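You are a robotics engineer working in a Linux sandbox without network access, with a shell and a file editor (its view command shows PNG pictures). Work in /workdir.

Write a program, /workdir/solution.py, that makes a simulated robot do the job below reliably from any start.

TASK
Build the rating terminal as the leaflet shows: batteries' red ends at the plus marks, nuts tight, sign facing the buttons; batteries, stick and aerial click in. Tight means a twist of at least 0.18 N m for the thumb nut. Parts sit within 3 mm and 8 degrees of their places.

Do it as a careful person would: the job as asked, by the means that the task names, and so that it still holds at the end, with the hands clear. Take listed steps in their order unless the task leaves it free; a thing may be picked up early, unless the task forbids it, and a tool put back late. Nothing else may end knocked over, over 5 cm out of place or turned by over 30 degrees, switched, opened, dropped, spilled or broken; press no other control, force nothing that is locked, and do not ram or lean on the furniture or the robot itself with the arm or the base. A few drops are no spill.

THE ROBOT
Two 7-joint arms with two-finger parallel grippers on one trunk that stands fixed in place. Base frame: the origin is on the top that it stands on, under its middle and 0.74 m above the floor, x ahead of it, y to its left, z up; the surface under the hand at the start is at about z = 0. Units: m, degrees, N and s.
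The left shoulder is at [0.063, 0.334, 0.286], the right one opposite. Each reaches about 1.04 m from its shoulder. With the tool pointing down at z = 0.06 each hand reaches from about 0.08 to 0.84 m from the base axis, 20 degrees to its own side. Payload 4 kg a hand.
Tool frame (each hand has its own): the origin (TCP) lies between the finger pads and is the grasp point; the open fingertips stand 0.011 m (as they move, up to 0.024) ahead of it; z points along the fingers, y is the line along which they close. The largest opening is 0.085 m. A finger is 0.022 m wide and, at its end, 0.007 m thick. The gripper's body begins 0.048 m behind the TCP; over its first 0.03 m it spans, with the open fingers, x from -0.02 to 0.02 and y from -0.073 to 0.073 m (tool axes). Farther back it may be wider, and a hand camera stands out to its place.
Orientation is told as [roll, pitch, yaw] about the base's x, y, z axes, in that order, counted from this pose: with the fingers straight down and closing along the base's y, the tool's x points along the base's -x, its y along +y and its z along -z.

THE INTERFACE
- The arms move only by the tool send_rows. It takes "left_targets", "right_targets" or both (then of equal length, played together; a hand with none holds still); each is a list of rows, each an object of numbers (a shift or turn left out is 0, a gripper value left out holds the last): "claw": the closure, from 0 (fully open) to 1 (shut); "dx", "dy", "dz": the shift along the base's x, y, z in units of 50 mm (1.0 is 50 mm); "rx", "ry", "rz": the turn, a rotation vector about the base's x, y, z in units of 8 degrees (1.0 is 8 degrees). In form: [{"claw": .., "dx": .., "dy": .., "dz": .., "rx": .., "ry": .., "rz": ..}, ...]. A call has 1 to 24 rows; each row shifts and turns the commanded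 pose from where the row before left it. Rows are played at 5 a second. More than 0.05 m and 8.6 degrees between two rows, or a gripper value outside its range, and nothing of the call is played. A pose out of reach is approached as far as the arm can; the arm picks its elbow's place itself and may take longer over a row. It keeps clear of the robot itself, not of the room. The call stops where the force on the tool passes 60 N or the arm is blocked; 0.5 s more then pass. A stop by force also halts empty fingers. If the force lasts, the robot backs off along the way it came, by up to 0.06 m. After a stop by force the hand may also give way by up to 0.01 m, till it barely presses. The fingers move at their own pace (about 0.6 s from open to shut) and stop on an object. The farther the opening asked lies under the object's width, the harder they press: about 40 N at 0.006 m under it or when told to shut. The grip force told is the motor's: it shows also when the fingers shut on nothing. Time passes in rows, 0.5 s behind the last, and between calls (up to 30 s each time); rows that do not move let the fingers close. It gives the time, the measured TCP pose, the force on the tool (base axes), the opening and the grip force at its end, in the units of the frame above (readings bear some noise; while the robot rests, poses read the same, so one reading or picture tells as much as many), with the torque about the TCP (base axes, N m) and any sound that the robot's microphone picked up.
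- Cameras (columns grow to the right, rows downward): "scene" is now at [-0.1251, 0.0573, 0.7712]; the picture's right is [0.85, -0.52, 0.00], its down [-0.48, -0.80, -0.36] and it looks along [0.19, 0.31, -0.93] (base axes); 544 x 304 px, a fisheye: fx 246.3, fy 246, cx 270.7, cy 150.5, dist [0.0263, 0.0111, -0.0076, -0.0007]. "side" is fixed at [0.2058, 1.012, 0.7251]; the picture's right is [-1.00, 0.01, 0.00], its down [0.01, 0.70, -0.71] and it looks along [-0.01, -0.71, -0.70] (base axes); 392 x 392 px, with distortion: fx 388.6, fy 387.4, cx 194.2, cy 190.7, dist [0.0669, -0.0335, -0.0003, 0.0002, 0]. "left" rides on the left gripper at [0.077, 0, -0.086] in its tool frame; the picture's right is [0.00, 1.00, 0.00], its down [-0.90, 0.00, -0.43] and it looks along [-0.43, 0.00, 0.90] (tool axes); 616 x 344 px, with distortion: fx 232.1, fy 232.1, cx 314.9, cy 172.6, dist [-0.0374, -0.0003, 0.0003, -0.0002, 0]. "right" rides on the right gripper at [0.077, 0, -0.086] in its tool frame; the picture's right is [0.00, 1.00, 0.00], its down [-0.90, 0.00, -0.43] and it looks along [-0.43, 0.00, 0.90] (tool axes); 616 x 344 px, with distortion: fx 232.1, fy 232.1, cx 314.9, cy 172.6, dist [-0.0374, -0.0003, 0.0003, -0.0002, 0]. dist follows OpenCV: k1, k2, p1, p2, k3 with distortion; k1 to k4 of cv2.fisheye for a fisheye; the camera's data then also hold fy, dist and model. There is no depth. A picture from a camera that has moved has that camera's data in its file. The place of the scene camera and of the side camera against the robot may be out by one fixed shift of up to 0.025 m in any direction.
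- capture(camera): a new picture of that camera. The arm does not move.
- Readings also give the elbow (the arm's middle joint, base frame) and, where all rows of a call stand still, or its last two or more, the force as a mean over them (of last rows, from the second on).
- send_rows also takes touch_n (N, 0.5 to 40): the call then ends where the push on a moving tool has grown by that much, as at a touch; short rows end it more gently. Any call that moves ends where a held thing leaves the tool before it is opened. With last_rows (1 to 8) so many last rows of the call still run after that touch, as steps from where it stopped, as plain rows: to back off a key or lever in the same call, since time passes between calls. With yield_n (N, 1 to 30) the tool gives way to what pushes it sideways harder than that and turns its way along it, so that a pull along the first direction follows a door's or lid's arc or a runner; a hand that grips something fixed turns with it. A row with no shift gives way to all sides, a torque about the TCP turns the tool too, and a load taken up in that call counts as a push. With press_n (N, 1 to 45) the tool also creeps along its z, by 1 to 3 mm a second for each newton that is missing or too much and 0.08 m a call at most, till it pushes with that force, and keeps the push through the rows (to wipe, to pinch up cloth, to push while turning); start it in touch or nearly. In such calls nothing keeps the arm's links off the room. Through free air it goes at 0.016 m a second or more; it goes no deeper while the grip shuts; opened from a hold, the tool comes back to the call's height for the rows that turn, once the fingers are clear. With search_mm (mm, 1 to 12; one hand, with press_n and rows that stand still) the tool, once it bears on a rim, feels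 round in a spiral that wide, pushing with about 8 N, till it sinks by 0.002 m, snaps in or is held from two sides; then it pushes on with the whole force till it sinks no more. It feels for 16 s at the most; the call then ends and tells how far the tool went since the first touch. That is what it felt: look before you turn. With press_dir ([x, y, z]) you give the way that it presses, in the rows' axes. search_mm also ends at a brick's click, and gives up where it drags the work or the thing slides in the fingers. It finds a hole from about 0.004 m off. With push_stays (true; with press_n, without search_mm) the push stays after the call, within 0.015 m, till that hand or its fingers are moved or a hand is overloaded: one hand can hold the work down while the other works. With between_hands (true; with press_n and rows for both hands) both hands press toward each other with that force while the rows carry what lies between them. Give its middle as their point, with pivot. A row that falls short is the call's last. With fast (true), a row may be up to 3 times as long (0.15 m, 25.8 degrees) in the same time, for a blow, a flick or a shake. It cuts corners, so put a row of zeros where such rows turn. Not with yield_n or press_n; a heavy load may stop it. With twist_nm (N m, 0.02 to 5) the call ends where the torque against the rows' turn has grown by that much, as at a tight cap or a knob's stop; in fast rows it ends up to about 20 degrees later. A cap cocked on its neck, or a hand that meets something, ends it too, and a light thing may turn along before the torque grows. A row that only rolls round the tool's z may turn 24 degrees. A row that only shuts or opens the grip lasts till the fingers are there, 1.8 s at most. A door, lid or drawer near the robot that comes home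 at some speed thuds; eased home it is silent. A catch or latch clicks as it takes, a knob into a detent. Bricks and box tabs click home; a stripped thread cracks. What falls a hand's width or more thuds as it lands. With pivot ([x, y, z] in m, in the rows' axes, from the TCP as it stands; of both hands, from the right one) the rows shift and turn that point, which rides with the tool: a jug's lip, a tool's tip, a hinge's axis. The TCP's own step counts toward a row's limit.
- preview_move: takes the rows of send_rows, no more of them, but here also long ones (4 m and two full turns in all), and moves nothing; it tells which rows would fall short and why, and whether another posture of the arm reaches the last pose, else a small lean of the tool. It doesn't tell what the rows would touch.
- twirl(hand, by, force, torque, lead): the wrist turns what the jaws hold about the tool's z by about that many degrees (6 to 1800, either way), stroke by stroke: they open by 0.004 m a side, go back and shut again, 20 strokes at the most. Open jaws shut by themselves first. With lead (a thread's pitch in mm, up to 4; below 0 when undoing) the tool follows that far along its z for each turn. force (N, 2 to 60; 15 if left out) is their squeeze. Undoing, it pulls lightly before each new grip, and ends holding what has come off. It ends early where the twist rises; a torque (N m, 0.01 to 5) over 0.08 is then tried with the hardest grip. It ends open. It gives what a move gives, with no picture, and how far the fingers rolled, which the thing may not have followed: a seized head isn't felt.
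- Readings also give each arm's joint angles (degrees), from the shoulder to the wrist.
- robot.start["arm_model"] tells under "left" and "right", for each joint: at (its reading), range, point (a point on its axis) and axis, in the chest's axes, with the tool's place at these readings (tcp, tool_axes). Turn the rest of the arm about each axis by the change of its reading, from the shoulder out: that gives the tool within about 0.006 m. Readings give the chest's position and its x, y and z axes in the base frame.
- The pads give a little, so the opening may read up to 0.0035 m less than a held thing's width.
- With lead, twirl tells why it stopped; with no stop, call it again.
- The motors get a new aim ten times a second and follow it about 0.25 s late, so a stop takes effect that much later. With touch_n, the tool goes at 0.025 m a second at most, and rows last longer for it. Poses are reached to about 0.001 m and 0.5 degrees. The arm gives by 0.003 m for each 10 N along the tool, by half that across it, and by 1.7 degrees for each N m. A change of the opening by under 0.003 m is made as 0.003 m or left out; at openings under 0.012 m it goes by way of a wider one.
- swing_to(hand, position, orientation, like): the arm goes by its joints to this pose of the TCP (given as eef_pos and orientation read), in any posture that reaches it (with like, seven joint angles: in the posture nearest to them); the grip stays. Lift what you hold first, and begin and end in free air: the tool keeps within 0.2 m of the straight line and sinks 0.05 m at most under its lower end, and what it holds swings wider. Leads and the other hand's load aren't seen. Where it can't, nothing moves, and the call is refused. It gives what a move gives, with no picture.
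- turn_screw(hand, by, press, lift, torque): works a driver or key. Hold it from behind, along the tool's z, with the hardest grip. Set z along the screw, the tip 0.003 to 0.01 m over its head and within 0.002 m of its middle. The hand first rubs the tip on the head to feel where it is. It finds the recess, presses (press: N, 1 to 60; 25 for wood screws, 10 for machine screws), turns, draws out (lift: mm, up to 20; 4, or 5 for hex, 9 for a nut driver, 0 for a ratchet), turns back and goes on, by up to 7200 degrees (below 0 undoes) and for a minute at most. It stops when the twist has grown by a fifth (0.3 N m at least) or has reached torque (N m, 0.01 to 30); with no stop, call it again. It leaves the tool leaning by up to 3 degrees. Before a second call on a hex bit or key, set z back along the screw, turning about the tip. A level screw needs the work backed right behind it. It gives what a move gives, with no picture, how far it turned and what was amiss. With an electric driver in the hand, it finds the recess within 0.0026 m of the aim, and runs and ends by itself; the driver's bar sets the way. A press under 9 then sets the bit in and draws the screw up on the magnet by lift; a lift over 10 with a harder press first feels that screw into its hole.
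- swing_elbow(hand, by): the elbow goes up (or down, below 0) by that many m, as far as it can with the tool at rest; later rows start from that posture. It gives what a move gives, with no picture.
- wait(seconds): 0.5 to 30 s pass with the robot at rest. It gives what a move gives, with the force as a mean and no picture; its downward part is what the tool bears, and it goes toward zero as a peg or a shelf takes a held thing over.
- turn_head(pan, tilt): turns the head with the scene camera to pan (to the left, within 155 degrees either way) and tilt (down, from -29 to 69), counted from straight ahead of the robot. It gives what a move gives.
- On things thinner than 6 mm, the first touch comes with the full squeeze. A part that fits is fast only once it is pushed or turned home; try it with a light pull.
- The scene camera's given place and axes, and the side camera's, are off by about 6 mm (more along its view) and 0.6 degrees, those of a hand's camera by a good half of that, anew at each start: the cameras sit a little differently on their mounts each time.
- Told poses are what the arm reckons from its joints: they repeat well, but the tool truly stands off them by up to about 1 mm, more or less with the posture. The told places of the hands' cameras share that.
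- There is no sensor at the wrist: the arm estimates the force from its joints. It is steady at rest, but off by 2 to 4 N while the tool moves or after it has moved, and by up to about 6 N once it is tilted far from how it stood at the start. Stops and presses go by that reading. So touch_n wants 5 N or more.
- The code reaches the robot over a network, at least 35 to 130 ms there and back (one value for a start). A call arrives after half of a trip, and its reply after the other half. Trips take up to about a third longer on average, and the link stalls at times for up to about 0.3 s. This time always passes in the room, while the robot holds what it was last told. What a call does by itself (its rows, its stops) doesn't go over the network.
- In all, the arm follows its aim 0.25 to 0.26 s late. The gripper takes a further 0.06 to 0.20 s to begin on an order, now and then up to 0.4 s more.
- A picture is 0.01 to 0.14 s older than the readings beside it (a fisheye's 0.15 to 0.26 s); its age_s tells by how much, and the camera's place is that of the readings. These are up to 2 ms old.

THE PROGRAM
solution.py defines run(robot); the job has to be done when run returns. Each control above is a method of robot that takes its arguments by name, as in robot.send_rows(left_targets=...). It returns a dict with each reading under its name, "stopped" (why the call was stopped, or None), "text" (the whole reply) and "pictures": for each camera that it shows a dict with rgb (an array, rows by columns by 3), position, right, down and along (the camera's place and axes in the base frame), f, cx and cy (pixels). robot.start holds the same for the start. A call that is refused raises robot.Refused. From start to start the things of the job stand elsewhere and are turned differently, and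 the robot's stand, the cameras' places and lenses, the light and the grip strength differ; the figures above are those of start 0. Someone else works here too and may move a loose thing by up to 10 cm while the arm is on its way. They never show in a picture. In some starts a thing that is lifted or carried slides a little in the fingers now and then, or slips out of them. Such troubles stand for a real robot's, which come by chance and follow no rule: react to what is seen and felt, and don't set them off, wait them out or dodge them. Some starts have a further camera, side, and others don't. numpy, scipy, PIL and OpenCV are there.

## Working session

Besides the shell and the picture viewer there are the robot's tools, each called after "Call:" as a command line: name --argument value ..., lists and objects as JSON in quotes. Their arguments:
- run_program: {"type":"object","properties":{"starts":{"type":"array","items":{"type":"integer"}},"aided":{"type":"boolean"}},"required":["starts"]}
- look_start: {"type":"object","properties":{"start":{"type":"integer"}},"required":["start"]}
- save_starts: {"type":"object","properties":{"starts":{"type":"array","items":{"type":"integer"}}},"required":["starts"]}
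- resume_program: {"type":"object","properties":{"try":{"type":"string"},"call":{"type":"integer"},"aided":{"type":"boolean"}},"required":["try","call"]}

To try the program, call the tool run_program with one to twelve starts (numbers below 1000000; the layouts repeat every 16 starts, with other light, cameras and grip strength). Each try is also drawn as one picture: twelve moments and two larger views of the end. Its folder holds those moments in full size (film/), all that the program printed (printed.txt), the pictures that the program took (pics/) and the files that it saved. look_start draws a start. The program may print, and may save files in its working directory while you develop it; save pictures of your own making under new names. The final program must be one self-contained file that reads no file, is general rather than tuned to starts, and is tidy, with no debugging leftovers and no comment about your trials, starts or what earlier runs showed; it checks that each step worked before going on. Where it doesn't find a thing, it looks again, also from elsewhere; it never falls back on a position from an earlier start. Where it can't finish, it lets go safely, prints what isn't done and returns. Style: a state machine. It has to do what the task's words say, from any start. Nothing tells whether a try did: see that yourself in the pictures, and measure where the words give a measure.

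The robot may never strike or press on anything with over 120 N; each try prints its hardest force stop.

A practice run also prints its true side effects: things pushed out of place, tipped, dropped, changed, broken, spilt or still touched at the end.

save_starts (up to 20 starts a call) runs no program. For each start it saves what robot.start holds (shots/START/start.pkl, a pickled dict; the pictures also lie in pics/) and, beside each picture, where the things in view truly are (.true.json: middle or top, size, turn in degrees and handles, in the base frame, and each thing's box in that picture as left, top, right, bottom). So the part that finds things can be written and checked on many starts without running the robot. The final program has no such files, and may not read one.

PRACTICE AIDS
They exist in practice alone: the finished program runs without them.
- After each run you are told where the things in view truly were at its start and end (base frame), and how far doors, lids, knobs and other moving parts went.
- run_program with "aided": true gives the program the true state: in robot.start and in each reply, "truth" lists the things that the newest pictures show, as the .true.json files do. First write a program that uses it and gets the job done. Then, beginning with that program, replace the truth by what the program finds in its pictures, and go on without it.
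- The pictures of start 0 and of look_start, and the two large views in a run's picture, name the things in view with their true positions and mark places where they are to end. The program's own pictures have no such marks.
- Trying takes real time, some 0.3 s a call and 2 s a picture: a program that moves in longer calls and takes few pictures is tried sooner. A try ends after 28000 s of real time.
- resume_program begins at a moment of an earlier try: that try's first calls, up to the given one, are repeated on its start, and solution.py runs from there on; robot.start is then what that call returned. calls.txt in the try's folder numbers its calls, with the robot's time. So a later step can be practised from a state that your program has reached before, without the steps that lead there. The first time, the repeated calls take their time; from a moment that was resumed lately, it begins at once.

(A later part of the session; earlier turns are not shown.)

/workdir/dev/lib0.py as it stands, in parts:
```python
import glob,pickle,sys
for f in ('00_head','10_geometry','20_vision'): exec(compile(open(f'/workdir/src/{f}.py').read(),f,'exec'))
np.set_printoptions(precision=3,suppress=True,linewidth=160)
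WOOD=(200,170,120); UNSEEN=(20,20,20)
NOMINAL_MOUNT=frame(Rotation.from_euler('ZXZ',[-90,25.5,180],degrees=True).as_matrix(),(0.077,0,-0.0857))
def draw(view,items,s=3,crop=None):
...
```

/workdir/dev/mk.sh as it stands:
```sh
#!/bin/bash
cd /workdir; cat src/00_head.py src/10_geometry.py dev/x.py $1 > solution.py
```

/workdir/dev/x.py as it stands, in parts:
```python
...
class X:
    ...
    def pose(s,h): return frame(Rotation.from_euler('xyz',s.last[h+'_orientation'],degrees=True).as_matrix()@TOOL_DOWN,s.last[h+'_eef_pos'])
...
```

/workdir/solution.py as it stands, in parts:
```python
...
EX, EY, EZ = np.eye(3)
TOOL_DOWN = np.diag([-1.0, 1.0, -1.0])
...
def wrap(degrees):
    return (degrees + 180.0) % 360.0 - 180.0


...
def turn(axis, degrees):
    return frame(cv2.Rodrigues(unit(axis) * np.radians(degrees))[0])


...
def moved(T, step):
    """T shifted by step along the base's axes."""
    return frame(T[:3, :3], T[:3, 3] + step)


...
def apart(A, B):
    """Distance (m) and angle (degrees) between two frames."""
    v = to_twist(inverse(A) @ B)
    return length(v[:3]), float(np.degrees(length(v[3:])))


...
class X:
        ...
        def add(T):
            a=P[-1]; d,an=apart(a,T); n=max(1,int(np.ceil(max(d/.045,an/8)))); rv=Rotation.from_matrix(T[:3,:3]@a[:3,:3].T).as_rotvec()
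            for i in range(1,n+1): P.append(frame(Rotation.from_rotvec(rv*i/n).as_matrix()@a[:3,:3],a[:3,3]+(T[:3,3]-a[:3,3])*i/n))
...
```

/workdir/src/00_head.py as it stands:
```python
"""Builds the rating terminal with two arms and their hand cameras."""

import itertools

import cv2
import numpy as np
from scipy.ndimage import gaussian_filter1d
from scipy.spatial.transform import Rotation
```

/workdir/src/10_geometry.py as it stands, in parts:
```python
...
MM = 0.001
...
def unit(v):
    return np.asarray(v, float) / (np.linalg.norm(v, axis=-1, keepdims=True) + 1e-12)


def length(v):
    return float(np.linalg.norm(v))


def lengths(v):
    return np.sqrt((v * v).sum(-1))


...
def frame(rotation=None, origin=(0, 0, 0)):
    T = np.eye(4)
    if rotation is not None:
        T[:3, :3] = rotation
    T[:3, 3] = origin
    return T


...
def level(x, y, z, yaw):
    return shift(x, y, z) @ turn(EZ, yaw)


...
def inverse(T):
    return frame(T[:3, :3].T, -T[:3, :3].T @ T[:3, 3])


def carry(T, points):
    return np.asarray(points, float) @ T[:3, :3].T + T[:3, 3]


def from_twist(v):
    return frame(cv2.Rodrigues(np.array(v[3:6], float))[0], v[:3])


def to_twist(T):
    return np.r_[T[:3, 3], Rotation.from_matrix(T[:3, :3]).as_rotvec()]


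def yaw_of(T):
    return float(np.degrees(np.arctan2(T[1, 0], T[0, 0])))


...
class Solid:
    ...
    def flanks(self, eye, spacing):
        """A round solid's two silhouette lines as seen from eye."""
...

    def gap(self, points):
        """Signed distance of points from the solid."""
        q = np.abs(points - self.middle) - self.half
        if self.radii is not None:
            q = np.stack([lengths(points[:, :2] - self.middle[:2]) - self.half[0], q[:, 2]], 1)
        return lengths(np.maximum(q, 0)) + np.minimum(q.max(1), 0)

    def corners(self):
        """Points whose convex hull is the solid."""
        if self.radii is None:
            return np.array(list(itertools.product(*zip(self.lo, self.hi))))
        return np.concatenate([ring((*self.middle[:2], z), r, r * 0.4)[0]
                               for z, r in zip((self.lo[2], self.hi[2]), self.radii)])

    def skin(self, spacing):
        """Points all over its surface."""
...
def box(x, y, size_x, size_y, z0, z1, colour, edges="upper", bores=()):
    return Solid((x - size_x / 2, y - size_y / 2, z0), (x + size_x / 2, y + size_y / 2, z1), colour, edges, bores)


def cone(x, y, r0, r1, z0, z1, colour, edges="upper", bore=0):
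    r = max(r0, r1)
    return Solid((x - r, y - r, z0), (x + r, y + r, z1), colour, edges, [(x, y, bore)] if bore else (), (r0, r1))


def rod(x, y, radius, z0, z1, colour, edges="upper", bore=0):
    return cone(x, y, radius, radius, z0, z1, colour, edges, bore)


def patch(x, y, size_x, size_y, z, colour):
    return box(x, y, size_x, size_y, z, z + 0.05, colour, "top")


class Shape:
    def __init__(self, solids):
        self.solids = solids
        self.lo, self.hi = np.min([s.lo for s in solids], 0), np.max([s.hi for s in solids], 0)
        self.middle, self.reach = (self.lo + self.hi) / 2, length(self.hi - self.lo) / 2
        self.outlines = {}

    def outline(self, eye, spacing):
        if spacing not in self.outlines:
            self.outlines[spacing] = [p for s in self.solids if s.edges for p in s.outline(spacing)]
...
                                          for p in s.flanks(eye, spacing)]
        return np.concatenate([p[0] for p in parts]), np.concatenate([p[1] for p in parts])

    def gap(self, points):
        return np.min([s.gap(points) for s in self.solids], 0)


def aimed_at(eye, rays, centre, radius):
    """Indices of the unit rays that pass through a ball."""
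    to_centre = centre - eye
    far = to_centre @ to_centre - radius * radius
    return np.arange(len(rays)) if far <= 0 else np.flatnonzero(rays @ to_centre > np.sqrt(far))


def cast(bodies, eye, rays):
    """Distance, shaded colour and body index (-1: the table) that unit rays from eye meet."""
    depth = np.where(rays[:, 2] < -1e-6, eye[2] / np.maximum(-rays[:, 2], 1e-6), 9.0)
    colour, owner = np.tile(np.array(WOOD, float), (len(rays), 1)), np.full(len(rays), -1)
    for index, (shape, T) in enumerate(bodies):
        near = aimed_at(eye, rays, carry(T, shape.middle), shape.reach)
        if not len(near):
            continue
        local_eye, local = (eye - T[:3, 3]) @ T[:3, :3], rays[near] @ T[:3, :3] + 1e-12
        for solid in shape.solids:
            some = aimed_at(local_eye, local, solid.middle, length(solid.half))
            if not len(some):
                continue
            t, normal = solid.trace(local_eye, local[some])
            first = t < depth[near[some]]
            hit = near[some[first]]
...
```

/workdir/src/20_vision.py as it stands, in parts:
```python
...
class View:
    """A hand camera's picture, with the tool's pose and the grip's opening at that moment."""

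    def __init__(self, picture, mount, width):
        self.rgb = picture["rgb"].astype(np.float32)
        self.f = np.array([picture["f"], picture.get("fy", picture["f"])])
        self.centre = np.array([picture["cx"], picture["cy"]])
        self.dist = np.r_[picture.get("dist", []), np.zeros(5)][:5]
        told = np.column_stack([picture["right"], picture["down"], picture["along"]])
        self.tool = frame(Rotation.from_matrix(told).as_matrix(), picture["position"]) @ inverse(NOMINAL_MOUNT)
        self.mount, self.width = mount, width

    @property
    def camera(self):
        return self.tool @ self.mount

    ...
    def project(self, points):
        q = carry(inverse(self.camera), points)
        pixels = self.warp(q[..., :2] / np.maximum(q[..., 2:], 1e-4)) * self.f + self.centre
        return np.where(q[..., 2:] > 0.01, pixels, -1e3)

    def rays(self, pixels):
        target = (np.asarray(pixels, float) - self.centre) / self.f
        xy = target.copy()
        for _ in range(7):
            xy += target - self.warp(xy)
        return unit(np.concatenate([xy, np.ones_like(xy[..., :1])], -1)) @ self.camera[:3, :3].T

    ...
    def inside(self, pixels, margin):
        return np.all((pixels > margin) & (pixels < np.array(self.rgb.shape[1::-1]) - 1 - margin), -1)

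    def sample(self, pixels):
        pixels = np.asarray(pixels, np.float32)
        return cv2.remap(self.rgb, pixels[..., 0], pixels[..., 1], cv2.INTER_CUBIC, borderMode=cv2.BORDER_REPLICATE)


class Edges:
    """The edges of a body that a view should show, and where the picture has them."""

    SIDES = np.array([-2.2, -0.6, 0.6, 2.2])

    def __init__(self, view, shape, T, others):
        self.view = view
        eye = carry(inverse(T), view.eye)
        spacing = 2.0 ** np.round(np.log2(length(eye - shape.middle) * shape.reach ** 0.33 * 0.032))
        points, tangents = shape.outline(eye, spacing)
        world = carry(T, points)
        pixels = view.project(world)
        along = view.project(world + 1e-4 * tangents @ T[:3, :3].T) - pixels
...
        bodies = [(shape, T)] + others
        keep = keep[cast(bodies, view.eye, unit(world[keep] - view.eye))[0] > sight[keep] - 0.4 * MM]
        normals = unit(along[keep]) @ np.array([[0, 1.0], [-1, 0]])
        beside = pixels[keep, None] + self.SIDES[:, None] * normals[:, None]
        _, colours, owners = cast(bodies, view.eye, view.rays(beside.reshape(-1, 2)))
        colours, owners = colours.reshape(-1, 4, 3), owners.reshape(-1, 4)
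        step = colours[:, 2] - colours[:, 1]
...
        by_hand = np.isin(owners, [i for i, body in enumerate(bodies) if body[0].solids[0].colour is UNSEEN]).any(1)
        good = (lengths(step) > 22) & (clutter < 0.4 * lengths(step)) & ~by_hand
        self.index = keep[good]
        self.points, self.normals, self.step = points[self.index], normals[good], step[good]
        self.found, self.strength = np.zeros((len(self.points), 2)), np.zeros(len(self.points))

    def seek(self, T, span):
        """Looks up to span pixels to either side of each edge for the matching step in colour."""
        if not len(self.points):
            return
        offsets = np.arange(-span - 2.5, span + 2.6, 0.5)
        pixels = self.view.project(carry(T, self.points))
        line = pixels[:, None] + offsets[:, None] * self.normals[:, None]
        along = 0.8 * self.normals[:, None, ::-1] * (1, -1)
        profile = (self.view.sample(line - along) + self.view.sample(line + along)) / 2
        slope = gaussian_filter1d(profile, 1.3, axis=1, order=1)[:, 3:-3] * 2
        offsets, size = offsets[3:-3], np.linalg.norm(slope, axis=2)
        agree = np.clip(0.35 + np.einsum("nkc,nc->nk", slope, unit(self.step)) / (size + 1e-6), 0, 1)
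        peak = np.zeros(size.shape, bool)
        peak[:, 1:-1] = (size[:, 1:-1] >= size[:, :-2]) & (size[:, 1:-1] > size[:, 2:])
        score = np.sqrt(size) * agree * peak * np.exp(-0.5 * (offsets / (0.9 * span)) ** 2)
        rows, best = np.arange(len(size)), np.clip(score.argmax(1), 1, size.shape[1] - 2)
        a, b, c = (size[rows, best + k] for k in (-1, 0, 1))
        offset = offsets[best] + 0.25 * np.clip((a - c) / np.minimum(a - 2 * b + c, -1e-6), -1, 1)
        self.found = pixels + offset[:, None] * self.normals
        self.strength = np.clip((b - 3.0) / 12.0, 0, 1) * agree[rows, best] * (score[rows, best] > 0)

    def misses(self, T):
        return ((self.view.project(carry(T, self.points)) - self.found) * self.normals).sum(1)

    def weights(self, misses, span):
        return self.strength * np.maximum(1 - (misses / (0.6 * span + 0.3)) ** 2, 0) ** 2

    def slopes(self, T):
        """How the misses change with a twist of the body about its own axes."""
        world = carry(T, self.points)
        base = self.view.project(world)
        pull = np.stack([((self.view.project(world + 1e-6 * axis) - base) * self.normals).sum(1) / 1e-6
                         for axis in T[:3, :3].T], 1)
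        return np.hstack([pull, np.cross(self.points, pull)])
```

View /workdir/v/a.png

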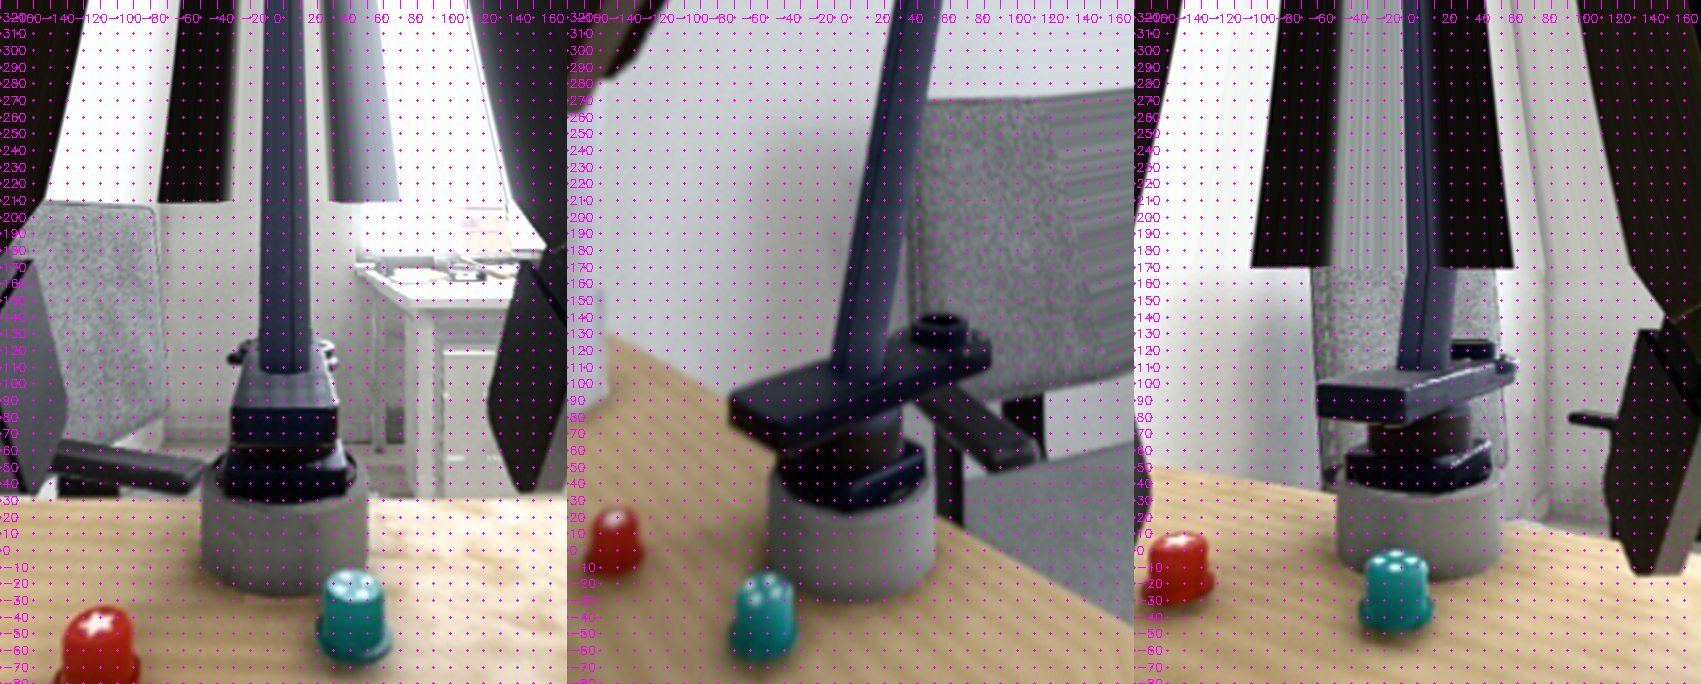

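```bash
cd /workdir; python - <<'E'
s=open('src/10_geometry.py').read()
a=s.index('    def gap(self, points):\n        """Signed'); b=s.index('    def corners(self)')
s=s[:a]+s[b:]
a=s.index('class Shape:'); b=s.index('def aimed_at')
s=s[:a]+'''class Shape:
    """A rigid body made of solids."""

    def __init__(self, solids):
        self.solids = solids
        self.lo, self.hi = np.min([s.lo for s in solids], 0), np.max([s.hi for s in solids], 0)
        self.middle, self.reach = (self.lo + self.hi) / 2, length(self.hi - self.lo) / 2
        self.middles, self.halves = np.array([s.middle for s in solids]), np.array([s.half for s in solids])
        self.round = np.array([s.radii is not None for s in solids])
        self.corners = np.concatenate([s.corners() for s in solids])
        self.outlines = {}

    def outline(self, eye, spacing):
        if spacing not in self.outlines:
            self.outlines[spacing] = [p for s in self.solids if s.edges for p in s.outline(spacing)]
        parts = self.outlines[spacing] + [p for s in self.solids if s.radii is not None and s.edges in ("all", "upper")
                                          for p in s.flanks(eye, spacing)]
        return np.concatenate([p[0] for p in parts]), np.concatenate([p[1] for p in parts])

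    def gap(self, points):
        """Signed distance of each point from the nearest solid."""
        offset = np.abs(points[:, None] - self.middles)
        q = offset - self.halves
        q[:, self.round, 0] = lengths(offset[:, self.round, :2]) - self.halves[self.round, 0]
        q[:, self.round, 1] = -1.0
        return (lengths(np.maximum(q, 0)) + np.minimum(q.max(2), 0)).min(1)

    def balls(self, spacing):
        """Its surface as balls (x, y, z, radius) of no size."""
        points = np.concatenate([s.skin(spacing) for s in self.solids if s.half[2] > 0.1 * MM])
        return np.c_[points, np.zeros(len(points))]


def clearance(poses, balls, bodies, enough):
    """How far balls (x, y, z, radius), taken to each of the poses, stay off the table and the bodies."""
    points = np.concatenate([carry(T, balls[:, :3]) for T in poses])
    radii = np.tile(balls[:, 3], len(poses))
    least = min(enough, (points[:, 2] - radii).min())
    lo, hi = (points - radii[:, None]).min(0), (points + radii[:, None]).max(0)
    for shape, T in bodies:
        centre = carry(T, shape.middle)
        if length(centre - np.clip(centre, lo, hi)) > shape.reach + least:
            continue
        local = carry(inverse(T), points)
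        near = np.flatnonzero(lengths(local - np.clip(local, shape.lo, shape.hi)) - radii < max(least, 1e-9))
        if len(near):
            least = min(least, (shape.gap(local[near]) - radii[near]).min())
    return float(least)


'''+s[b:]
open('src/10_geometry.py','w').write(s)
E
cat > src/15_models.py <<'E'


# --------------------------------------------------------------------------- the things (sizes in mm)

WOOD, WHITE, STEEL, BLACK = (200, 170, 120), (225, 228, 228), (205, 205, 205), (36, 37, 40)
HOLE, SLATE, GREY, BRASS = (6, 6, 8), (105, 113, 124), (132, 139, 149), (185, 145, 35)
UNSEEN = (20, 20, 20)  # marks solids that only hide things: their edges are never matched
PAINTS = {"red": (200, 38, 30), "orange": (230, 120, 20), "yellow": (230, 200, 35), "teal": (22, 150, 160),
          "green": (35, 155, 55), "purple": (105, 38, 165), "blue": (25, 78, 180), "black": BLACK}
BUTTON_COLOURS = ("red", "orange", "yellow", "teal", "green")
SIDES = (-1, 1)
BAYS, BAY_Y, MARK_X, MARK_Y = (-67, 0, 67), 36, 20, 16
FLOOR, RAILS, RIM = 7.2, 10.6, 28.6
STUD_X, STUD_Y, BUTTON_Y, BUTTON_PITCH, BLOCK_Y, SOCKET_X = 113, 36, -34, 42, 46, 66
PLATE_TOP, BOARD_TOP, TRAY_TOP = 5, 3, 12


def case_shape():
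    wall, shaded = (130, 140, 155), (70, 78, 92)
    solids = [box(0, 0, 264, 134, 0, FLOOR, SLATE, None)]
    solids += [box(0, BUTTON_Y + side * 15, 236, 6, FLOOR, RAILS, (128, 138, 150), "top") for side in SIDES]
    for side in SIDES:
        solids += [box(0, side * 68.1, 270, 3.8, 0, RIM, wall, "all"), box(side * 133.1, 0, 3.8, 132.4, 0, RIM, wall, "all"),
                   rod(side * STUD_X, STUD_Y, 7, FLOOR, RIM - 0.1, shaded), rod(side * STUD_X, STUD_Y, 7, RIM - 0.1, RIM, wall, "top"),
                   rod(side * STUD_X, STUD_Y, 2.8, RIM, 43, STEEL), rod(side * 110, BUTTON_Y, 2.3, FLOOR, 19, shaded, None)]
    for x in BAYS:
        solids.append(box(x, BAY_Y, 36, 8, FLOOR, 10.5, BLACK))
        for side in SIDES:
            solids += [patch(x + side * MARK_X, MARK_Y, 9.2, 2.6, FLOOR, (235, 170, 160)),
                       box(x + side * 27.3, BAY_Y, 2.3, 10, FLOOR, 20.5, shaded, None),
                       patch(x + side * 27.3, BAY_Y, 2.3, 10, 20.5, STEEL)]
            solids += [box(x + side * 18, BAY_Y + across * 9, 5.7, 2.7, FLOOR, 18, BLACK) for across in SIDES]
    return Shape(solids)


def board_shape():
    solids = [box(0, 0, 236, 42, 0, BOARD_TOP, (35, 130, 60), "all", [(side * 110, 0, 2.95) for side in SIDES])]
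    solids += [rod(k * BUTTON_PITCH, 0, 8.9, BOARD_TOP, 12, (55, 55, 60), "all", 4.1) for k in range(-2, 3)]
    for side in SIDES:
        solids += [box((k - 1.5) * BUTTON_PITCH, side * 11.7, 9, 7, BOARD_TOP, 4, (50, 52, 55), "top") for k in range(4)]
        solids.append(patch(0, side * 17, 200, 3, BOARD_TOP, (175, 165, 70)))
    return Shape(solids)


def plate_shape():
    holes = [(k * BUTTON_PITCH, BUTTON_Y, 14.7) for k in range(-2, 3)] + [(side * STUD_X, STUD_Y, 3.3) for side in SIDES]
    solids = [box(0, 0, 270, 140, 0, PLATE_TOP, WHITE, "all", holes),
              box(0, BLOCK_Y, 82, 18, PLATE_TOP, 20, WHITE), patch(0, BLOCK_Y, 71, 4.7, 20, BLACK),
              box(-SOCKET_X, BLOCK_Y, 22, 14, PLATE_TOP, 18, (50, 50, 50), "all"), patch(-SOCKET_X, BLOCK_Y, 12.7, 5.3, 18, HOLE),
              rod(SOCKET_X, BLOCK_Y, 5, PLATE_TOP, 11, BRASS, "all"), rod(SOCKET_X, BLOCK_Y, 2.8, 11, 18, BRASS)]
    solids += [patch((k - 2) * BUTTON_PITCH, -10, 30, 8, PLATE_TOP, PAINTS[name]) for k, name in enumerate(BUTTON_COLOURS)]
    return Shape(solids)


def tray_shape():
    solids = [box(0, 0, 250, 210, 0, TRAY_TOP, GREY, "all"), box(0, 87, 84, 20, TRAY_TOP, 28, GREY)]
    solids += [rod(50 * k, -80, 4.3, TRAY_TOP, TRAY_TOP + 0.05, HOLE, "top") for k in range(-2, 3)]
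    solids += [box(38 * k + 19, y, 5, 3, TRAY_TOP, 16, GREY, None) for k in range(-3, 3) for y in (-34, -15)]
    return Shape(solids)


def button_shape(paint):
    return Shape([rod(0, 0, 3.7, 0, 7, paint, None), rod(0, 0, 17.2, 7, 10, paint, "all"),
                  rod(0, 0, 14, 10, 27, paint), cone(0, 0, 14, 12.2, 27, 30, paint)])


CASE, BOARD, PLATE, TRAY = case_shape(), board_shape(), plate_shape(), tray_shape()
BATTERY = Shape([rod(0, 0, 7, -24.5, 9, BLACK, "all"), rod(0, 0, 7, 9, 24.5, PAINTS["red"], "all")])
NUT = Shape([rod(0, 0, 12.8, -7, 7, BLACK, "all", 3.2)])
STICK = Shape([box(0, 0, 12, 4.5, 0, 9, (165, 165, 170)), box(0, 0, 17.4, 8.6, 9, 41.7, PAINTS["purple"], "all")])
AERIAL = Shape([rod(0, 0, 6.3, 0, 28, BLACK, "all"), cone(0, 0, 6.3, 3.9, 28, 79, BLACK)])
SIGN = Shape([box(0, 0, 70, 4, 0, 75, PAINTS["blue"], "all")])
LEAFLET = Shape([box(0, -165, 440, 330, -250, 0, UNSEEN, None)])
TRUNK = Shape([rod(0, 0, 51, 0, 50, UNSEEN, None), rod(0, 0, 44, 50, 88, UNSEEN, None), box(-21, 0, 158, 56, 86, 109, UNSEEN, None),
               box(-25, 0, 85, 34, 109, 400, UNSEEN, None), box(-90, 0, 140, 150, 400, 850, UNSEEN, None)]
              + [rod(60, side * 330, 48, 0, 340, UNSEEN, None) for side in SIDES])

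NOMINAL_MOUNT = frame(Rotation.from_euler("ZXZ", (-90, 25.5, 180), degrees=True).as_matrix(), (0.077, 0, -0.0857))
FULL_OPENING = 0.085


def fingertip(width):
    """How far the fingertips stand ahead of the TCP at this opening."""
    return np.sqrt(0.0575 ** 2 - (width / 2 - 0.0057) ** 2) - 0.033


def finger_shape(width, matched=False):
    """The fingers as their own camera sees them: to match with a picture, or to hide what is behind."""
    y, tip = width / 2 / MM, fingertip(width) / MM
    solids = []
    for side in SIDES:
        if matched:
            solids += [box(0, side * (y + 4.15), 22, 5.1, tip - 37.5, tip - 3.5, (250, 250, 250), "all"),
                       box(0, side * (y + 0.8), 21.8, 1.6, tip - 37.5, tip - 3.5, BLACK, "all"),
                       box(0, side * (y + 0.8), 15, 1.6, tip - 3.5, tip - 0.4, BLACK, None),
                       box(0, side * (y + 10), 15, 6.5, tip - 39.5, tip - 7.5, BLACK, "all")]
        else:
            solids += [box(0, side * (y + 3.6), 22.6, 7.2, tip - 38, tip - 2.5, UNSEEN, None),
                       box(0, side * (y + 7), 16, 14, tip - 40, tip + 0.3, UNSEEN, None)]
        solids += [box(0, side * (y + 18), 28, 32, tip - 62, tip - 42, UNSEEN, None),
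                   box(0, side * (37 + y / 2), 40, 64 + y / 4, -95, tip - 56, UNSEEN, None)]
    return Shape(solids + [box(0, 0, 72, 80, -150, -68, UNSEEN, None)])


@functools.lru_cache(maxsize=None)
def hand_balls(width):
    """The gripper, its camera and the wrist as balls (x, y, z, radius) in the tool's frame."""
    y, tip = width / 2 / MM, fingertip(width) / MM
    half = [(x, y + dy, tip, 0) for x in (-11, -5.5, 0, 5.5, 11) for dy in (0, 3.7, 7.4)]
    half += [(x, y + 3.7, tip - z, 3.7) for x in (-7.5, -2.5, 2.5, 7.5) for z in range(4, 39, 5)]
    half += [(x, y + 7.3 + max(0, z - 14) * 0.3, tip - z, 6) for x in (-3, 3) for z in range(13, 45, 6)]
    half += [(x, y + dy, tip - 50, 9) for x in (-7, 7) for dy in (9, 23)]
    half += [(x, (y + 23) * (1 - t) + (55 + y / 5) * t, (tip - 50) * (1 - t) - 85 * t, 10) for x in (-9, 9) for t in (0.33, 0.67, 1)]
    half += [(x, y / 2 + 12, tip / 2 - 52, 12) for x in (-8, 8)] + [(62, 25, -160, 24), (0, 10, -102, 38)]
    rest = [(80, 0, -97, 22), (55, 0, -118, 16), (-48, 0, -110, 22), (0, 0, -140, 42)] + [(0, 0, -z, 48) for z in (185, 230, 275, 320)]
    half = np.array(half, float)
    return np.concatenate([half, half * (1, -1, 1, 1), np.array(rest, float)]) * MM
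E
python - <<'E'
s=open('/workdir/src/20_vision.py').read()
a=s.index('class Edges:')
s=s[:a]+'''class Edges:
    """The edges of a body that a view should show, and where the picture has them."""

    BESIDE = np.array([-2.2, -0.6, 0.6, 2.2])

    def __init__(self, view, shape, T, others):
        self.view = view
        eye = carry(inverse(T), view.eye)
        spacing = 2.0 ** np.round(np.log2(length(eye - shape.middle) * shape.reach ** 0.33 * 0.032))
        points, tangents = shape.outline(eye, spacing)
        world = carry(T, points)
        pixels = view.project(world)
        along = view.project(world + 1e-4 * tangents @ T[:3, :3].T) - pixels
        sight = lengths(world - view.eye)
        keep = np.flatnonzero(view.inside(pixels, 4) & (lengths(along) * sight > 0.25e-4 * view.f[0]))
        bodies = [(shape, T)] + others
        keep = keep[cast(bodies, view.eye, unit(world[keep] - view.eye))[0] > sight[keep] - 0.4 * MM]
        normals = unit(along[keep]) @ np.array([[0, 1.0], [-1, 0]])
        beside = pixels[keep, None] + self.BESIDE[:, None] * normals[:, None]
        _, colours, owners = cast(bodies, view.eye, view.rays(beside.reshape(-1, 2)))
        colours, owners = colours.reshape(-1, 4, 3), owners.reshape(-1, 4)
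        step = colours[:, 2] - colours[:, 1]
        clutter = lengths(colours[:, 0] - colours[:, 1]) + lengths(colours[:, 3] - colours[:, 2])
        unsure = np.isin(owners, [i for i, body in enumerate(bodies) if body[0].solids[0].colour is UNSEEN]).any(1)
        good = (lengths(step) > 22) & (clutter < 0.4 * lengths(step)) & ~unsure
        self.index = keep[good]
        self.points, self.normals, self.step = points[self.index], normals[good], step[good]
        self.found, self.strength = np.zeros((len(self.points), 2)), np.zeros(len(self.points))

    def seek(self, T, span):
        """Looks up to span pixels to either side of each edge for the matching step in colour."""
        if not len(self.points):
            return
        offsets = np.arange(-span - 2.5, span + 2.6, 0.5)
        pixels = self.view.project(carry(T, self.points))
        line = pixels[:, None] + offsets[:, None] * self.normals[:, None]
        along = 0.8 * self.normals[:, None, ::-1] * (1, -1)
        profile = (self.view.sample(line - along) + self.view.sample(line + along)) / 2
        slope = gaussian_filter1d(profile, 1.3, axis=1, order=1)[:, 3:-3] * 2
        offsets, size = offsets[3:-3], lengths(slope)
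        agree = np.clip(0.35 + np.einsum("nkc,nc->nk", slope, unit(self.step)) / (size + 1e-6), 0, 1)
        peak = np.zeros(size.shape, bool)
        peak[:, 1:-1] = (size[:, 1:-1] >= size[:, :-2]) & (size[:, 1:-1] > size[:, 2:])
        score = np.sqrt(size) * agree * peak * np.exp(-0.5 * (offsets / (0.9 * span)) ** 2)
        rows, best = np.arange(len(size)), np.clip(score.argmax(1), 1, size.shape[1] - 2)
        a, b, c = (size[rows, best + k] for k in (-1, 0, 1))
        offset = offsets[best] + 0.25 * np.clip((a - c) / np.minimum(a - 2 * b + c, -1e-6), -1, 1)
        self.found = pixels + offset[:, None] * self.normals
        self.strength = np.clip((b - 2.0) / 10.0, 0, 1) * agree[rows, best] * (score[rows, best] > 0)

    def misses(self, T):
        return ((self.view.project(carry(T, self.points)) - self.found) * self.normals).sum(1)

    def slopes(self, T, about):
        """How the misses change as the body is twisted in the frame `about`."""
        world = carry(T, self.points)
        base = self.view.project(world)
        pull = np.stack([((self.view.project(world + 1e-6 * axis) - base) * self.normals).sum(1) / 1e-6
                         for axis in about[:3, :3].T], 1)
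        return np.hstack([pull, np.cross(carry(inverse(about), world), pull)])

    def equations(self, T, slopes, span, tool_slack):
        """Normal equations [H | g] of the misses, allowing for the told tool pose to be a little off."""
        misses = self.misses(T)
        weights = 3.3 * self.strength * np.maximum(1 - (misses / (0.6 * span + 0.3)) ** 2, 0) ** 2
        J = np.column_stack([self.slopes(T, self.view.tool), slopes, misses])
        G = J.T @ (J * weights[:, None])
        return (G[6:, 6:] - G[6:, :6] @ np.linalg.solve(G[:6, :6] + np.diag(tool_slack ** -2.0), G[:6, 6:]))[:-1]

    def tally(self, T):
        """The weight of the edges that were found in their place, and that of all."""
        weights = np.minimum(lengths(self.step), 120) / 120
        near = np.clip(1.6 - np.abs(self.misses(T)), 0, 1) * np.minimum(3 * self.strength, 1)
        return np.array([weights @ near, weights.sum()])


def slack(mm, degrees):
    """Standard deviations of a twist: mm along and degrees about x, y and z."""
    return np.r_[np.broadcast_to(mm, 3) * MM, np.radians(np.broadcast_to(degrees, 3))]


TOOL_SLACK, NO_SLACK = slack(0.25, 0.035), slack(1e-3, 1e-4)


def fit(views, shape, T, others, leeway, spans, about=None, expected=None):
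    """Refines a body's pose by its edges; gives the pose and the share of its edges that match.

    leeway is how far it may be from the expected pose, in the frame `about` (the base's axes
    at its middle by default); spans are the search widths in pixels, pass by pass.
    """
    expected = T if expected is None else expected
    about = frame(None, carry(expected, shape.middle)) if about is None else about
    tool_slack = TOOL_SLACK if len(views) > 1 else NO_SLACK
    for number, span in enumerate(spans):
        if number % 3 == 0:
            matches = [Edges(view, shape, T, others + view.hiding) for view in views]
        system = np.zeros((6, 7))
        for edges in matches:
            edges.seek(T, span)
            system += edges.equations(T, edges.slopes(T, about), span, tool_slack)
        strayed = to_twist(inverse(about) @ T @ inverse(expected) @ about)
        step = -np.linalg.solve(system[:, :6] + np.diag(leeway ** -2.0), system[:, 6] + strayed / leeway ** 2)
        T = about @ from_twist(step) @ inverse(about) @ T
    found, wanted = sum(edges.tally(T) for edges in matches)
    return T, found / (wanted + 3)


def calibrate(views, shape, T, others):
    """The camera's true place on the hand, from views of one body and of the fingers; and the body's pose."""
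    leeway = np.r_[slack((20, 20, 1), (0.1, 0.1, 20)), slack(3, 0.5)]
    mount, expected, about = views[0].mount, T, frame(None, T[:3, 3])
    for span in (9, 7, 6, 5, 4, 3, 3, 2, 2, 1.5, 1.5):
        system = np.zeros((12, 13))
        for view in views:
            view.mount = mount
            edges = Edges(view, shape, T, others + view.hiding)
            edges.seek(T, span)
            system += edges.equations(T, np.hstack([edges.slopes(T, about), -edges.slopes(T, view.tool)]), span, TOOL_SLACK)
            fingers = Edges(view, finger_shape(view.width, matched=True), view.tool, [(shape, T)] + others)
            fingers.seek(view.tool, span)
            system[6:, 6:] += fingers.equations(view.tool, -fingers.slopes(view.tool, view.tool), span, slack(0.2, 0.3))
        strayed = np.r_[to_twist(inverse(about) @ T @ inverse(expected) @ about),
                        mount[:3, 3] - NOMINAL_MOUNT[:3, 3], to_twist(mount @ inverse(NOMINAL_MOUNT))[3:]]
        prior = np.eye(12)
        prior[6:9, 9:] = np.cross(np.eye(3), mount[:3, 3]).T
        prior /= leeway[:, None]
        step = -np.linalg.solve(system[:, :12] + prior.T @ prior, system[:, 12] + prior.T @ (strayed / leeway))
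        T, mount = about @ from_twist(step[:6]) @ inverse(about) @ T, from_twist(step[6:]) @ mount
    return mount, T
'''
s=s.replace('''        self.mount, self.width = mount, width
''','''        self.mount, self.width = mount, width
        self.hiding = [(finger_shape(width), self.tool)]
''')
open('/workdir/src/20_vision.py','w').write(s)
s=open('/workdir/src/00_head.py').read().replace('import itertools','import functools\nimport itertools')
open('/workdir/src/00_head.py','w').write(s)
s=open('/workdir/dev/lib0.py').read()
s=s.replace("for f in ('00_head','10_geometry','20_vision'): exec(compile(open(f'/workdir/src/{f}.py').read(),f,'exec'))","for f in sorted(glob.glob('/workdir/src/*.py')): exec(compile(open(f).read(),f,'exec'))")
s='\n'.join(l for l in s.split('\n') if not l.startswith(('WOOD=','NOMINAL_MOUNT=')))
open('/workdir/dev/lib0.py','w').write(s)
E
cd dev; cat > g8.py <<'E'
from lib0 import *
import time
L=pickle.load(open('L004.pkl','rb'))
def views(ix): return [View(L[i]['pic'],NOMINAL_MOUNT,0.0852) for i in ix]
for ix in (range(17),(0,3,6,9),(1,4,7,10),(12,13,14,15),(0,)):
    t=time.time(); M,T=calibrate(views(ix),CASE,level(.303,.271,0,-71),[])
    print(M[:3,3]*1e3,np.degrees(to_twist(inverse(NOMINAL_MOUNT)@M)[3:]),T[:3,3]*1e3,round(yaw_of(T),2),round(time.time()-t,1))
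    if len(ix)==17: MR,TC=M,T
ML,TP=calibrate(views(range(17,28)),PLATE,level(.183,.601,0.014,-153),[]); print(ML[:3,3]*1e3,np.degrees(to_twist(inverse(NOMINAL_MOUNT)@ML)[3:]),TP[:3,3]*1e3)
pickle.dump((MR,TC,ML,TP),open('cal0.pkl','wb'))
for i in range(0,17,2):
    v=View(L[i]['pic'],MR,.0852); T,q=fit([v],CASE,level(.303,.271,0,-70),[],slack((20,20,.7),(.1,.1,20)),(6,4,3,2,1.5)); print(i,v.eye,(T[:3,3]-TC[:3,3])*1e3,round(yaw_of(T)-yaw_of(TC),2),round(q,2))
E
python g8.py
```

```text
[ 77.195   0.708 -83.515] [-0.325 -0.123  0.188] [301.33  270.865   0.956] -71.1 7.9
[ 77.083   0.484 -83.569] [-0.28  -0.044  0.076] [301.321 270.824   0.905] -70.95 1.7
[ 77.141   0.66  -83.569] [-0.282 -0.115  0.194] [301.18  270.872   0.71 ] -71.12 1.5
[ 77.055   0.532 -83.599] [-0.256 -0.09   0.018] [301.474 270.732   0.902] -70.92 1.9
[ 77.309   0.57  -83.248] [-0.476 -0.159  0.001] [302.014 270.109   0.879] -70.93 0.4
[ 78.887   0.254 -86.785] [0.471 0.288 0.116] [183.006 600.39   12.81 ]
0 [0.227 0.225 0.214] [ 0.2   -0.543  0.055] 0.01 0.81
2 [0.276 0.323 0.213] [-0.247  0.046  0.127] -0.05 0.92
4 [0.373 0.274 0.214] [0.321 0.033 0.207] 0.4 0.76
6 [0.324 0.177 0.213] [-0.114  0.462 -0.088] 0.02 0.89
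8 [0.396 0.251 0.142] [0.347 0.235 0.336] 0.08 0.88
10 [0.34  0.232 0.195] [-0.271  0.15  -0.379] 0.03 0.92
12 [0.342 0.324 0.154] [ 1.102 -0.307  0.154] 0.66 0.51
14 [0.227 0.226 0.154] [ 0.404 -0.06   0.264] -0.0 0.83
16 [0.204 0.309 0.121] [ 0.426 -0.29  -0.099] -0.02 0.9
```

```bash
cd /workdir
cat > src/30_arm.py <<'E'


# --------------------------------------------------------------------------- the arms

UPPER_ARM, FOREARM, WRIST = 0.4208, 0.3143, 0.3095


class Setback(Exception):
    """A move or a step did not turn out as planned."""


class Dropped(Setback):
    """What the hand held has left it."""


def pointing(position, yaw, pitch=0):
    """A tool pose that points down, turned by yaw and pitched about its closing axis."""
    return level(*position, yaw) @ frame(TOOL_DOWN) @ turn(EY, pitch)


def heading(T):
    """A tool's orientation as its yaw (degrees) and the rotation vector that tips it from upright."""
    attitude = Rotation.from_matrix(T[:3, :3] @ TOOL_DOWN)
    yaw = np.degrees(2 * np.arctan2(*attitude.as_quat()[2:]))
    return yaw, (Rotation.from_euler("z", -yaw, degrees=True) * attitude).as_rotvec()


def between(A, B, step=0.04, degrees=8.0):
    """Poses on the straight way from A (left out) to B."""
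    far, turned = apart(A, B)
    count = max(1, int(np.ceil(max(far / step, turned / degrees) - 1e-6)))
    spin = to_twist(inverse(A) @ B)[3:]
    return [moved(A @ from_twist(np.r_[0, 0, 0, spin * t]), (B[:3, 3] - A[:3, 3]) * t) for t in np.arange(1, count + 1) / count]


def row(A, B):
    step = (B[:3, 3] - A[:3, 3]) / 0.05
    spin = Rotation.from_matrix(B[:3, :3] @ A[:3, :3].T).as_rotvec(degrees=True) / 8
    return dict(zip(("dx", "dy", "dz", "rx", "ry", "rz"), np.r_[step, spin].tolist()))


def arch(start, goal, height, bulge, spin, timing):
    """A way that rises to height, crosses over with a bulge away from the robot and sinks to the goal.

    It turns by spin degrees; timing is the share of the crossing at which it does so, or None for all along.
    """
    (yaw, tipped), (_, tipped_at_goal) = heading(start), heading(goal)
    a, b = (np.r_[T[:2, 3], max(T[2, 3], height)] for T in (start, goal))
    keys = np.array([(0, 0), (1, 1)] if timing is None else [(0, 0), (timing, 0), (timing, 1), (1, 1)], float)
    sway = np.degrees(length(tipped_at_goal - tipped))
    poses = [start]
    for first, last in zip(keys, keys[1:]):
        crossed, turned = last - first
        count = int(np.ceil(max(crossed * (length(b - a) + 2 * bulge) / 0.036, np.hypot(turned * spin, crossed * sway) / 7.6)))
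        for t, u in np.linspace(first, last, count + 1):
            attitude = turn(EZ, yaw + u * spin) @ from_twist(np.r_[0, 0, 0, tipped + t * (tipped_at_goal - tipped)])
            poses.append(moved(attitude @ frame(TOOL_DOWN), a + t * (b - a) + np.sin(np.pi * t) * bulge * EX))
    way = [start]
    for pose in poses[1:] + [goal]:
        if np.abs(pose - way[-1]).max() > 1e-5:
            way += between(way[-1], pose, 0.045, 8.3)
    return way


class Arm:
    """One arm with its gripper and hand camera. Poses are corrected by what that camera has shown."""

    def __init__(self, robot, readings, side):
        self.robot, self.readings, self.side = robot, readings, side
        self.sign = 1 if side == "left" else -1
        self.shoulder = np.array([0.06, 0.33 * self.sign, 0.2858])
        self.mount, self.offset, self.bias = NOMINAL_MOUNT, np.zeros(3), np.zeros(3)
        self.aim = self.pose
        self.heard = ""

    def read(self, name):
        return self.readings[f"{self.side}_{name}"]

    @property
    def pose(self):
        attitude = Rotation.from_euler("xyz", self.read("orientation"), degrees=True).as_matrix()
        return frame(attitude @ TOOL_DOWN, self.read("eef_pos") + self.bias)

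    @property
    def width(self):
        return float(np.clip(self.read("grip_width"), 0, FULL_OPENING + 0.0003))

    @property
    def bodies(self):
        """Rough stand-ins for the hand and the elbow, as seen by the other arm."""
        hand = Shape([rod(0, 0, 100, -420, 25, UNSEEN, None)])
        return [(hand, self.pose), (Shape([rod(0, 0, 70, -70, 70, UNSEEN, None)]), frame(None, self.read("elbow")))]

    def postures(self, poses):
        """For each pose: how far the wrist is from the shoulder, how it is bent and how the hand is rolled."""
        poses = np.asarray(poses)
        fingers = poses[:, :3, 2]
        wrist = poses[:, :3, 3] - WRIST * fingers - self.shoulder
        span = lengths(wrist)
        sag = np.arccos(np.clip((span ** 2 + FOREARM ** 2 - UPPER_ARM ** 2) / (2 * span * FOREARM), -1, 1))
        slope = (np.arcsin(wrist[:, 2] / span) - sag)[:, None]
        forearm = np.cos(slope) * unit(wrist * (1, 1, 0)) + np.sin(slope) * EZ
        hinge = np.cross(forearm, fingers)
        bend = np.arctan2(lengths(hinge), (forearm * fingers).sum(1))
        roll = np.arctan2((hinge * poses[:, :3, 0]).sum(1), -(hinge * poses[:, :3, 1]).sum(1))
        return span, np.degrees(bend), np.degrees(roll)

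    def strain(self, poses):
        """For each pose: 0 if it is reached with ease, more near the arm's limits, infinite beyond them."""
        span, bend, roll = self.postures(poses)
        nearness = np.stack([(0.275 - span) / 0.03, (span - 0.69) / 0.032, (bend - 100) / 12, (35 - bend) / 17,
                             (np.abs(roll) - 135) / 38])
        return np.where(nearness.max(0) > 1, np.inf, (np.maximum(nearness, 0) ** 2).sum(0))

    def take(self, reply):
        self.readings.update({name: value for name, value in reply.items() if name != "pictures"})
        self.heard += " ".join(line for line in reply["text"].splitlines() if line.startswith("heard"))
        return reply["stopped"]

    def rows(self, poses):
        return [row(A, B) for A, B in zip([self.aim] + poses, poses)]

    def play(self, poses, **options):
        """Runs through the poses; gives the reason if the robot stopped short of the last."""
        for first in range(0, len(poses), 24):
            part = poses[first:first + 24]
            stopped = self.take(self.robot.send_rows(**{f"{self.side}_targets": self.rows(part)}, **options))
            far, turned = apart(self.pose, part[-1])
            self.aim = self.pose if stopped or "press_n" in options else part[-1]
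            if stopped and "left the" in stopped:
                raise Dropped(stopped)
            if stopped:
                return stopped
            if not options and (far > 6 * MM or turned > 3):
                self.aim = self.pose
                return "the arm fell short"
        return None

    def line(self, goal, step=0.03):
        stopped = self.play(between(self.aim, goal, step))
        if stopped:
            raise Setback(stopped)

    def grip(self, width):
        claw = float(np.clip(1 - width / FULL_OPENING, 0, 1))
        self.take(self.robot.send_rows(**{f"{self.side}_targets": [{"claw": claw}]}))

    def look(self):
        view = View(self.robot.capture(camera=self.side)["pictures"][self.side], self.mount, self.width, self.offset)
        drift = view.tool[:3, 3] - self.pose[:3, 3]
        self.bias = self.bias + drift
        self.aim = moved(self.aim, 0.6 * (view.tool[:3, 3] - self.aim[:3, 3]))
        return view

    def can_follow(self, way):
        """Asks the robot whether it can go this way without meeting itself."""
        stride = int(np.ceil(len(way) / 24))
        rows = self.rows(way[::-1][::stride][::-1])
        return "every row is in reach" in self.robot.preview_move(**{f"{self.side}_targets": rows})["text"]

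    def ways(self, start, goal, balls, bodies):
        """Ways from start to goal that the arm reaches and that keep clear of the bodies, lowest first."""
        room = min(0.015, clearance([start, goal], balls, bodies, 0.02) - 0.002)
        spin = wrap(heading(goal)[0] - heading(start)[0])
        for height, bulge, timing in itertools.product((0, 0.11, 0.15, 0.2, 0.27, 0.36), (0, 0.07, 0.15), (None, 0.5, 0, 1)):
            if 0 < height < min(start[2, 3], goal[2, 3]):
                continue
            for degrees in (spin, spin - np.copysign(360, spin)):
                way = arch(start, goal, height, bulge, degrees, timing)
                out_of_reach = np.isinf(self.strain(way))
                strays = out_of_reach[np.argmin(out_of_reach):].any()
                if strays or np.abs(np.diff(self.postures(way)[2])).max(initial=0) > 60:
                    continue
                if clearance(way, balls, bodies, room) >= room:
                    yield way[1:] or way

    def travel(self, goal, bodies, load=None, onward=()):
        """Goes to the goal through free air, provided that it could go on from there through `onward`."""
        balls = hand_balls(round(self.width, 3))
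        balls = balls if load is None else np.concatenate([balls, load])
        for way in itertools.islice(self.ways(self.aim, goal, balls, bodies), 0, 13, 4):
            if self.can_follow(way + list(onward)):
                stopped = self.play(way)
                if stopped:
                    raise Setback(stopped)
                return
        raise Setback(f"the {self.side} arm has no way there")
E
python - <<'E'
s=open('/workdir/src/20_vision.py').read()
s=s.replace("def __init__(self, picture, mount, width):","def __init__(self, picture, mount, width, offset=(0, 0, 0)):")
s=s.replace('''picture["position"]) @ inverse(NOMINAL_MOUNT)''','''np.add(picture["position"], offset)) @ inverse(NOMINAL_MOUNT)''')
open('/workdir/src/20_vision.py','w').write(s)
E
cat > dev/mk.sh <<'E'
#!/bin/bash
cd /workdir; cat src/[0-3]*.py "$@" > solution.py
E
cat > dev/e4.py <<'E'
import pickle,time
def run(robot):
    R=dict(robot.start); arms={s:Arm(robot,R,s) for s in('left','right')}; log=[]
    other=lambda a:arms['left' if a.side=='right' else 'right']
    def go(a,T):
        t=time.time(); a.travel(T,[(TRUNK,np.eye(4))]+other(a).bodies)
        print(a.side,R['time'],round(time.time()-t,1),a.read('eef_pos'),a.read('joint angles'),a.read('elbow'),np.round(a.postures([a.pose]),2).ravel())
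    def cap(a):
        p=robot.capture(camera=a.side)['pictures'][a.side]; log.append(dict(cam=a.side,pic=p,w=a.width,other=(other(a).pose,other(a).read('elbow'))))
    for a in arms.values():
        p=a.pose[:3,3]; a.line(moved(a.aim,(min(0,.42-p[0]),0,.34-p[2])),.045)
    l,r=arms['left'],arms['right']
    go(l,pointing((.24,.66,.33),240)); go(r,pointing((.36,-.38,.33),170))
    for p in ((.33,.72),(.33,.48),(.33,.24),(.17,.16)):
        go(l,pointing((*p,.3),180,12)); cap(l)
    go(l,pointing((.24,.66,.33),240))
    for p in ((.33,-.34),(.33,-.14),(.33,.06),(.17,-.08)):
        go(r,pointing((*p,.3),180,12)); cap(r)
    pickle.dump(log,open('log.pkl','wb'))
E
dev/mk.sh dev/e4.py; cd dev; python -c "
from lib0 import *
print(pointing((0,0,0),180,12)); print((pointing((0,0,0),180,12)@NOMINAL_MOUNT)[:3,2])"
```

```text
[[ 0.978 -0.     0.208  0.   ]
 [-0.    -1.    -0.     0.   ]
 [ 0.208  0.    -0.978  0.   ]
 [ 0.     0.     0.     1.   ]]
[-0.233  0.    -0.972]
```

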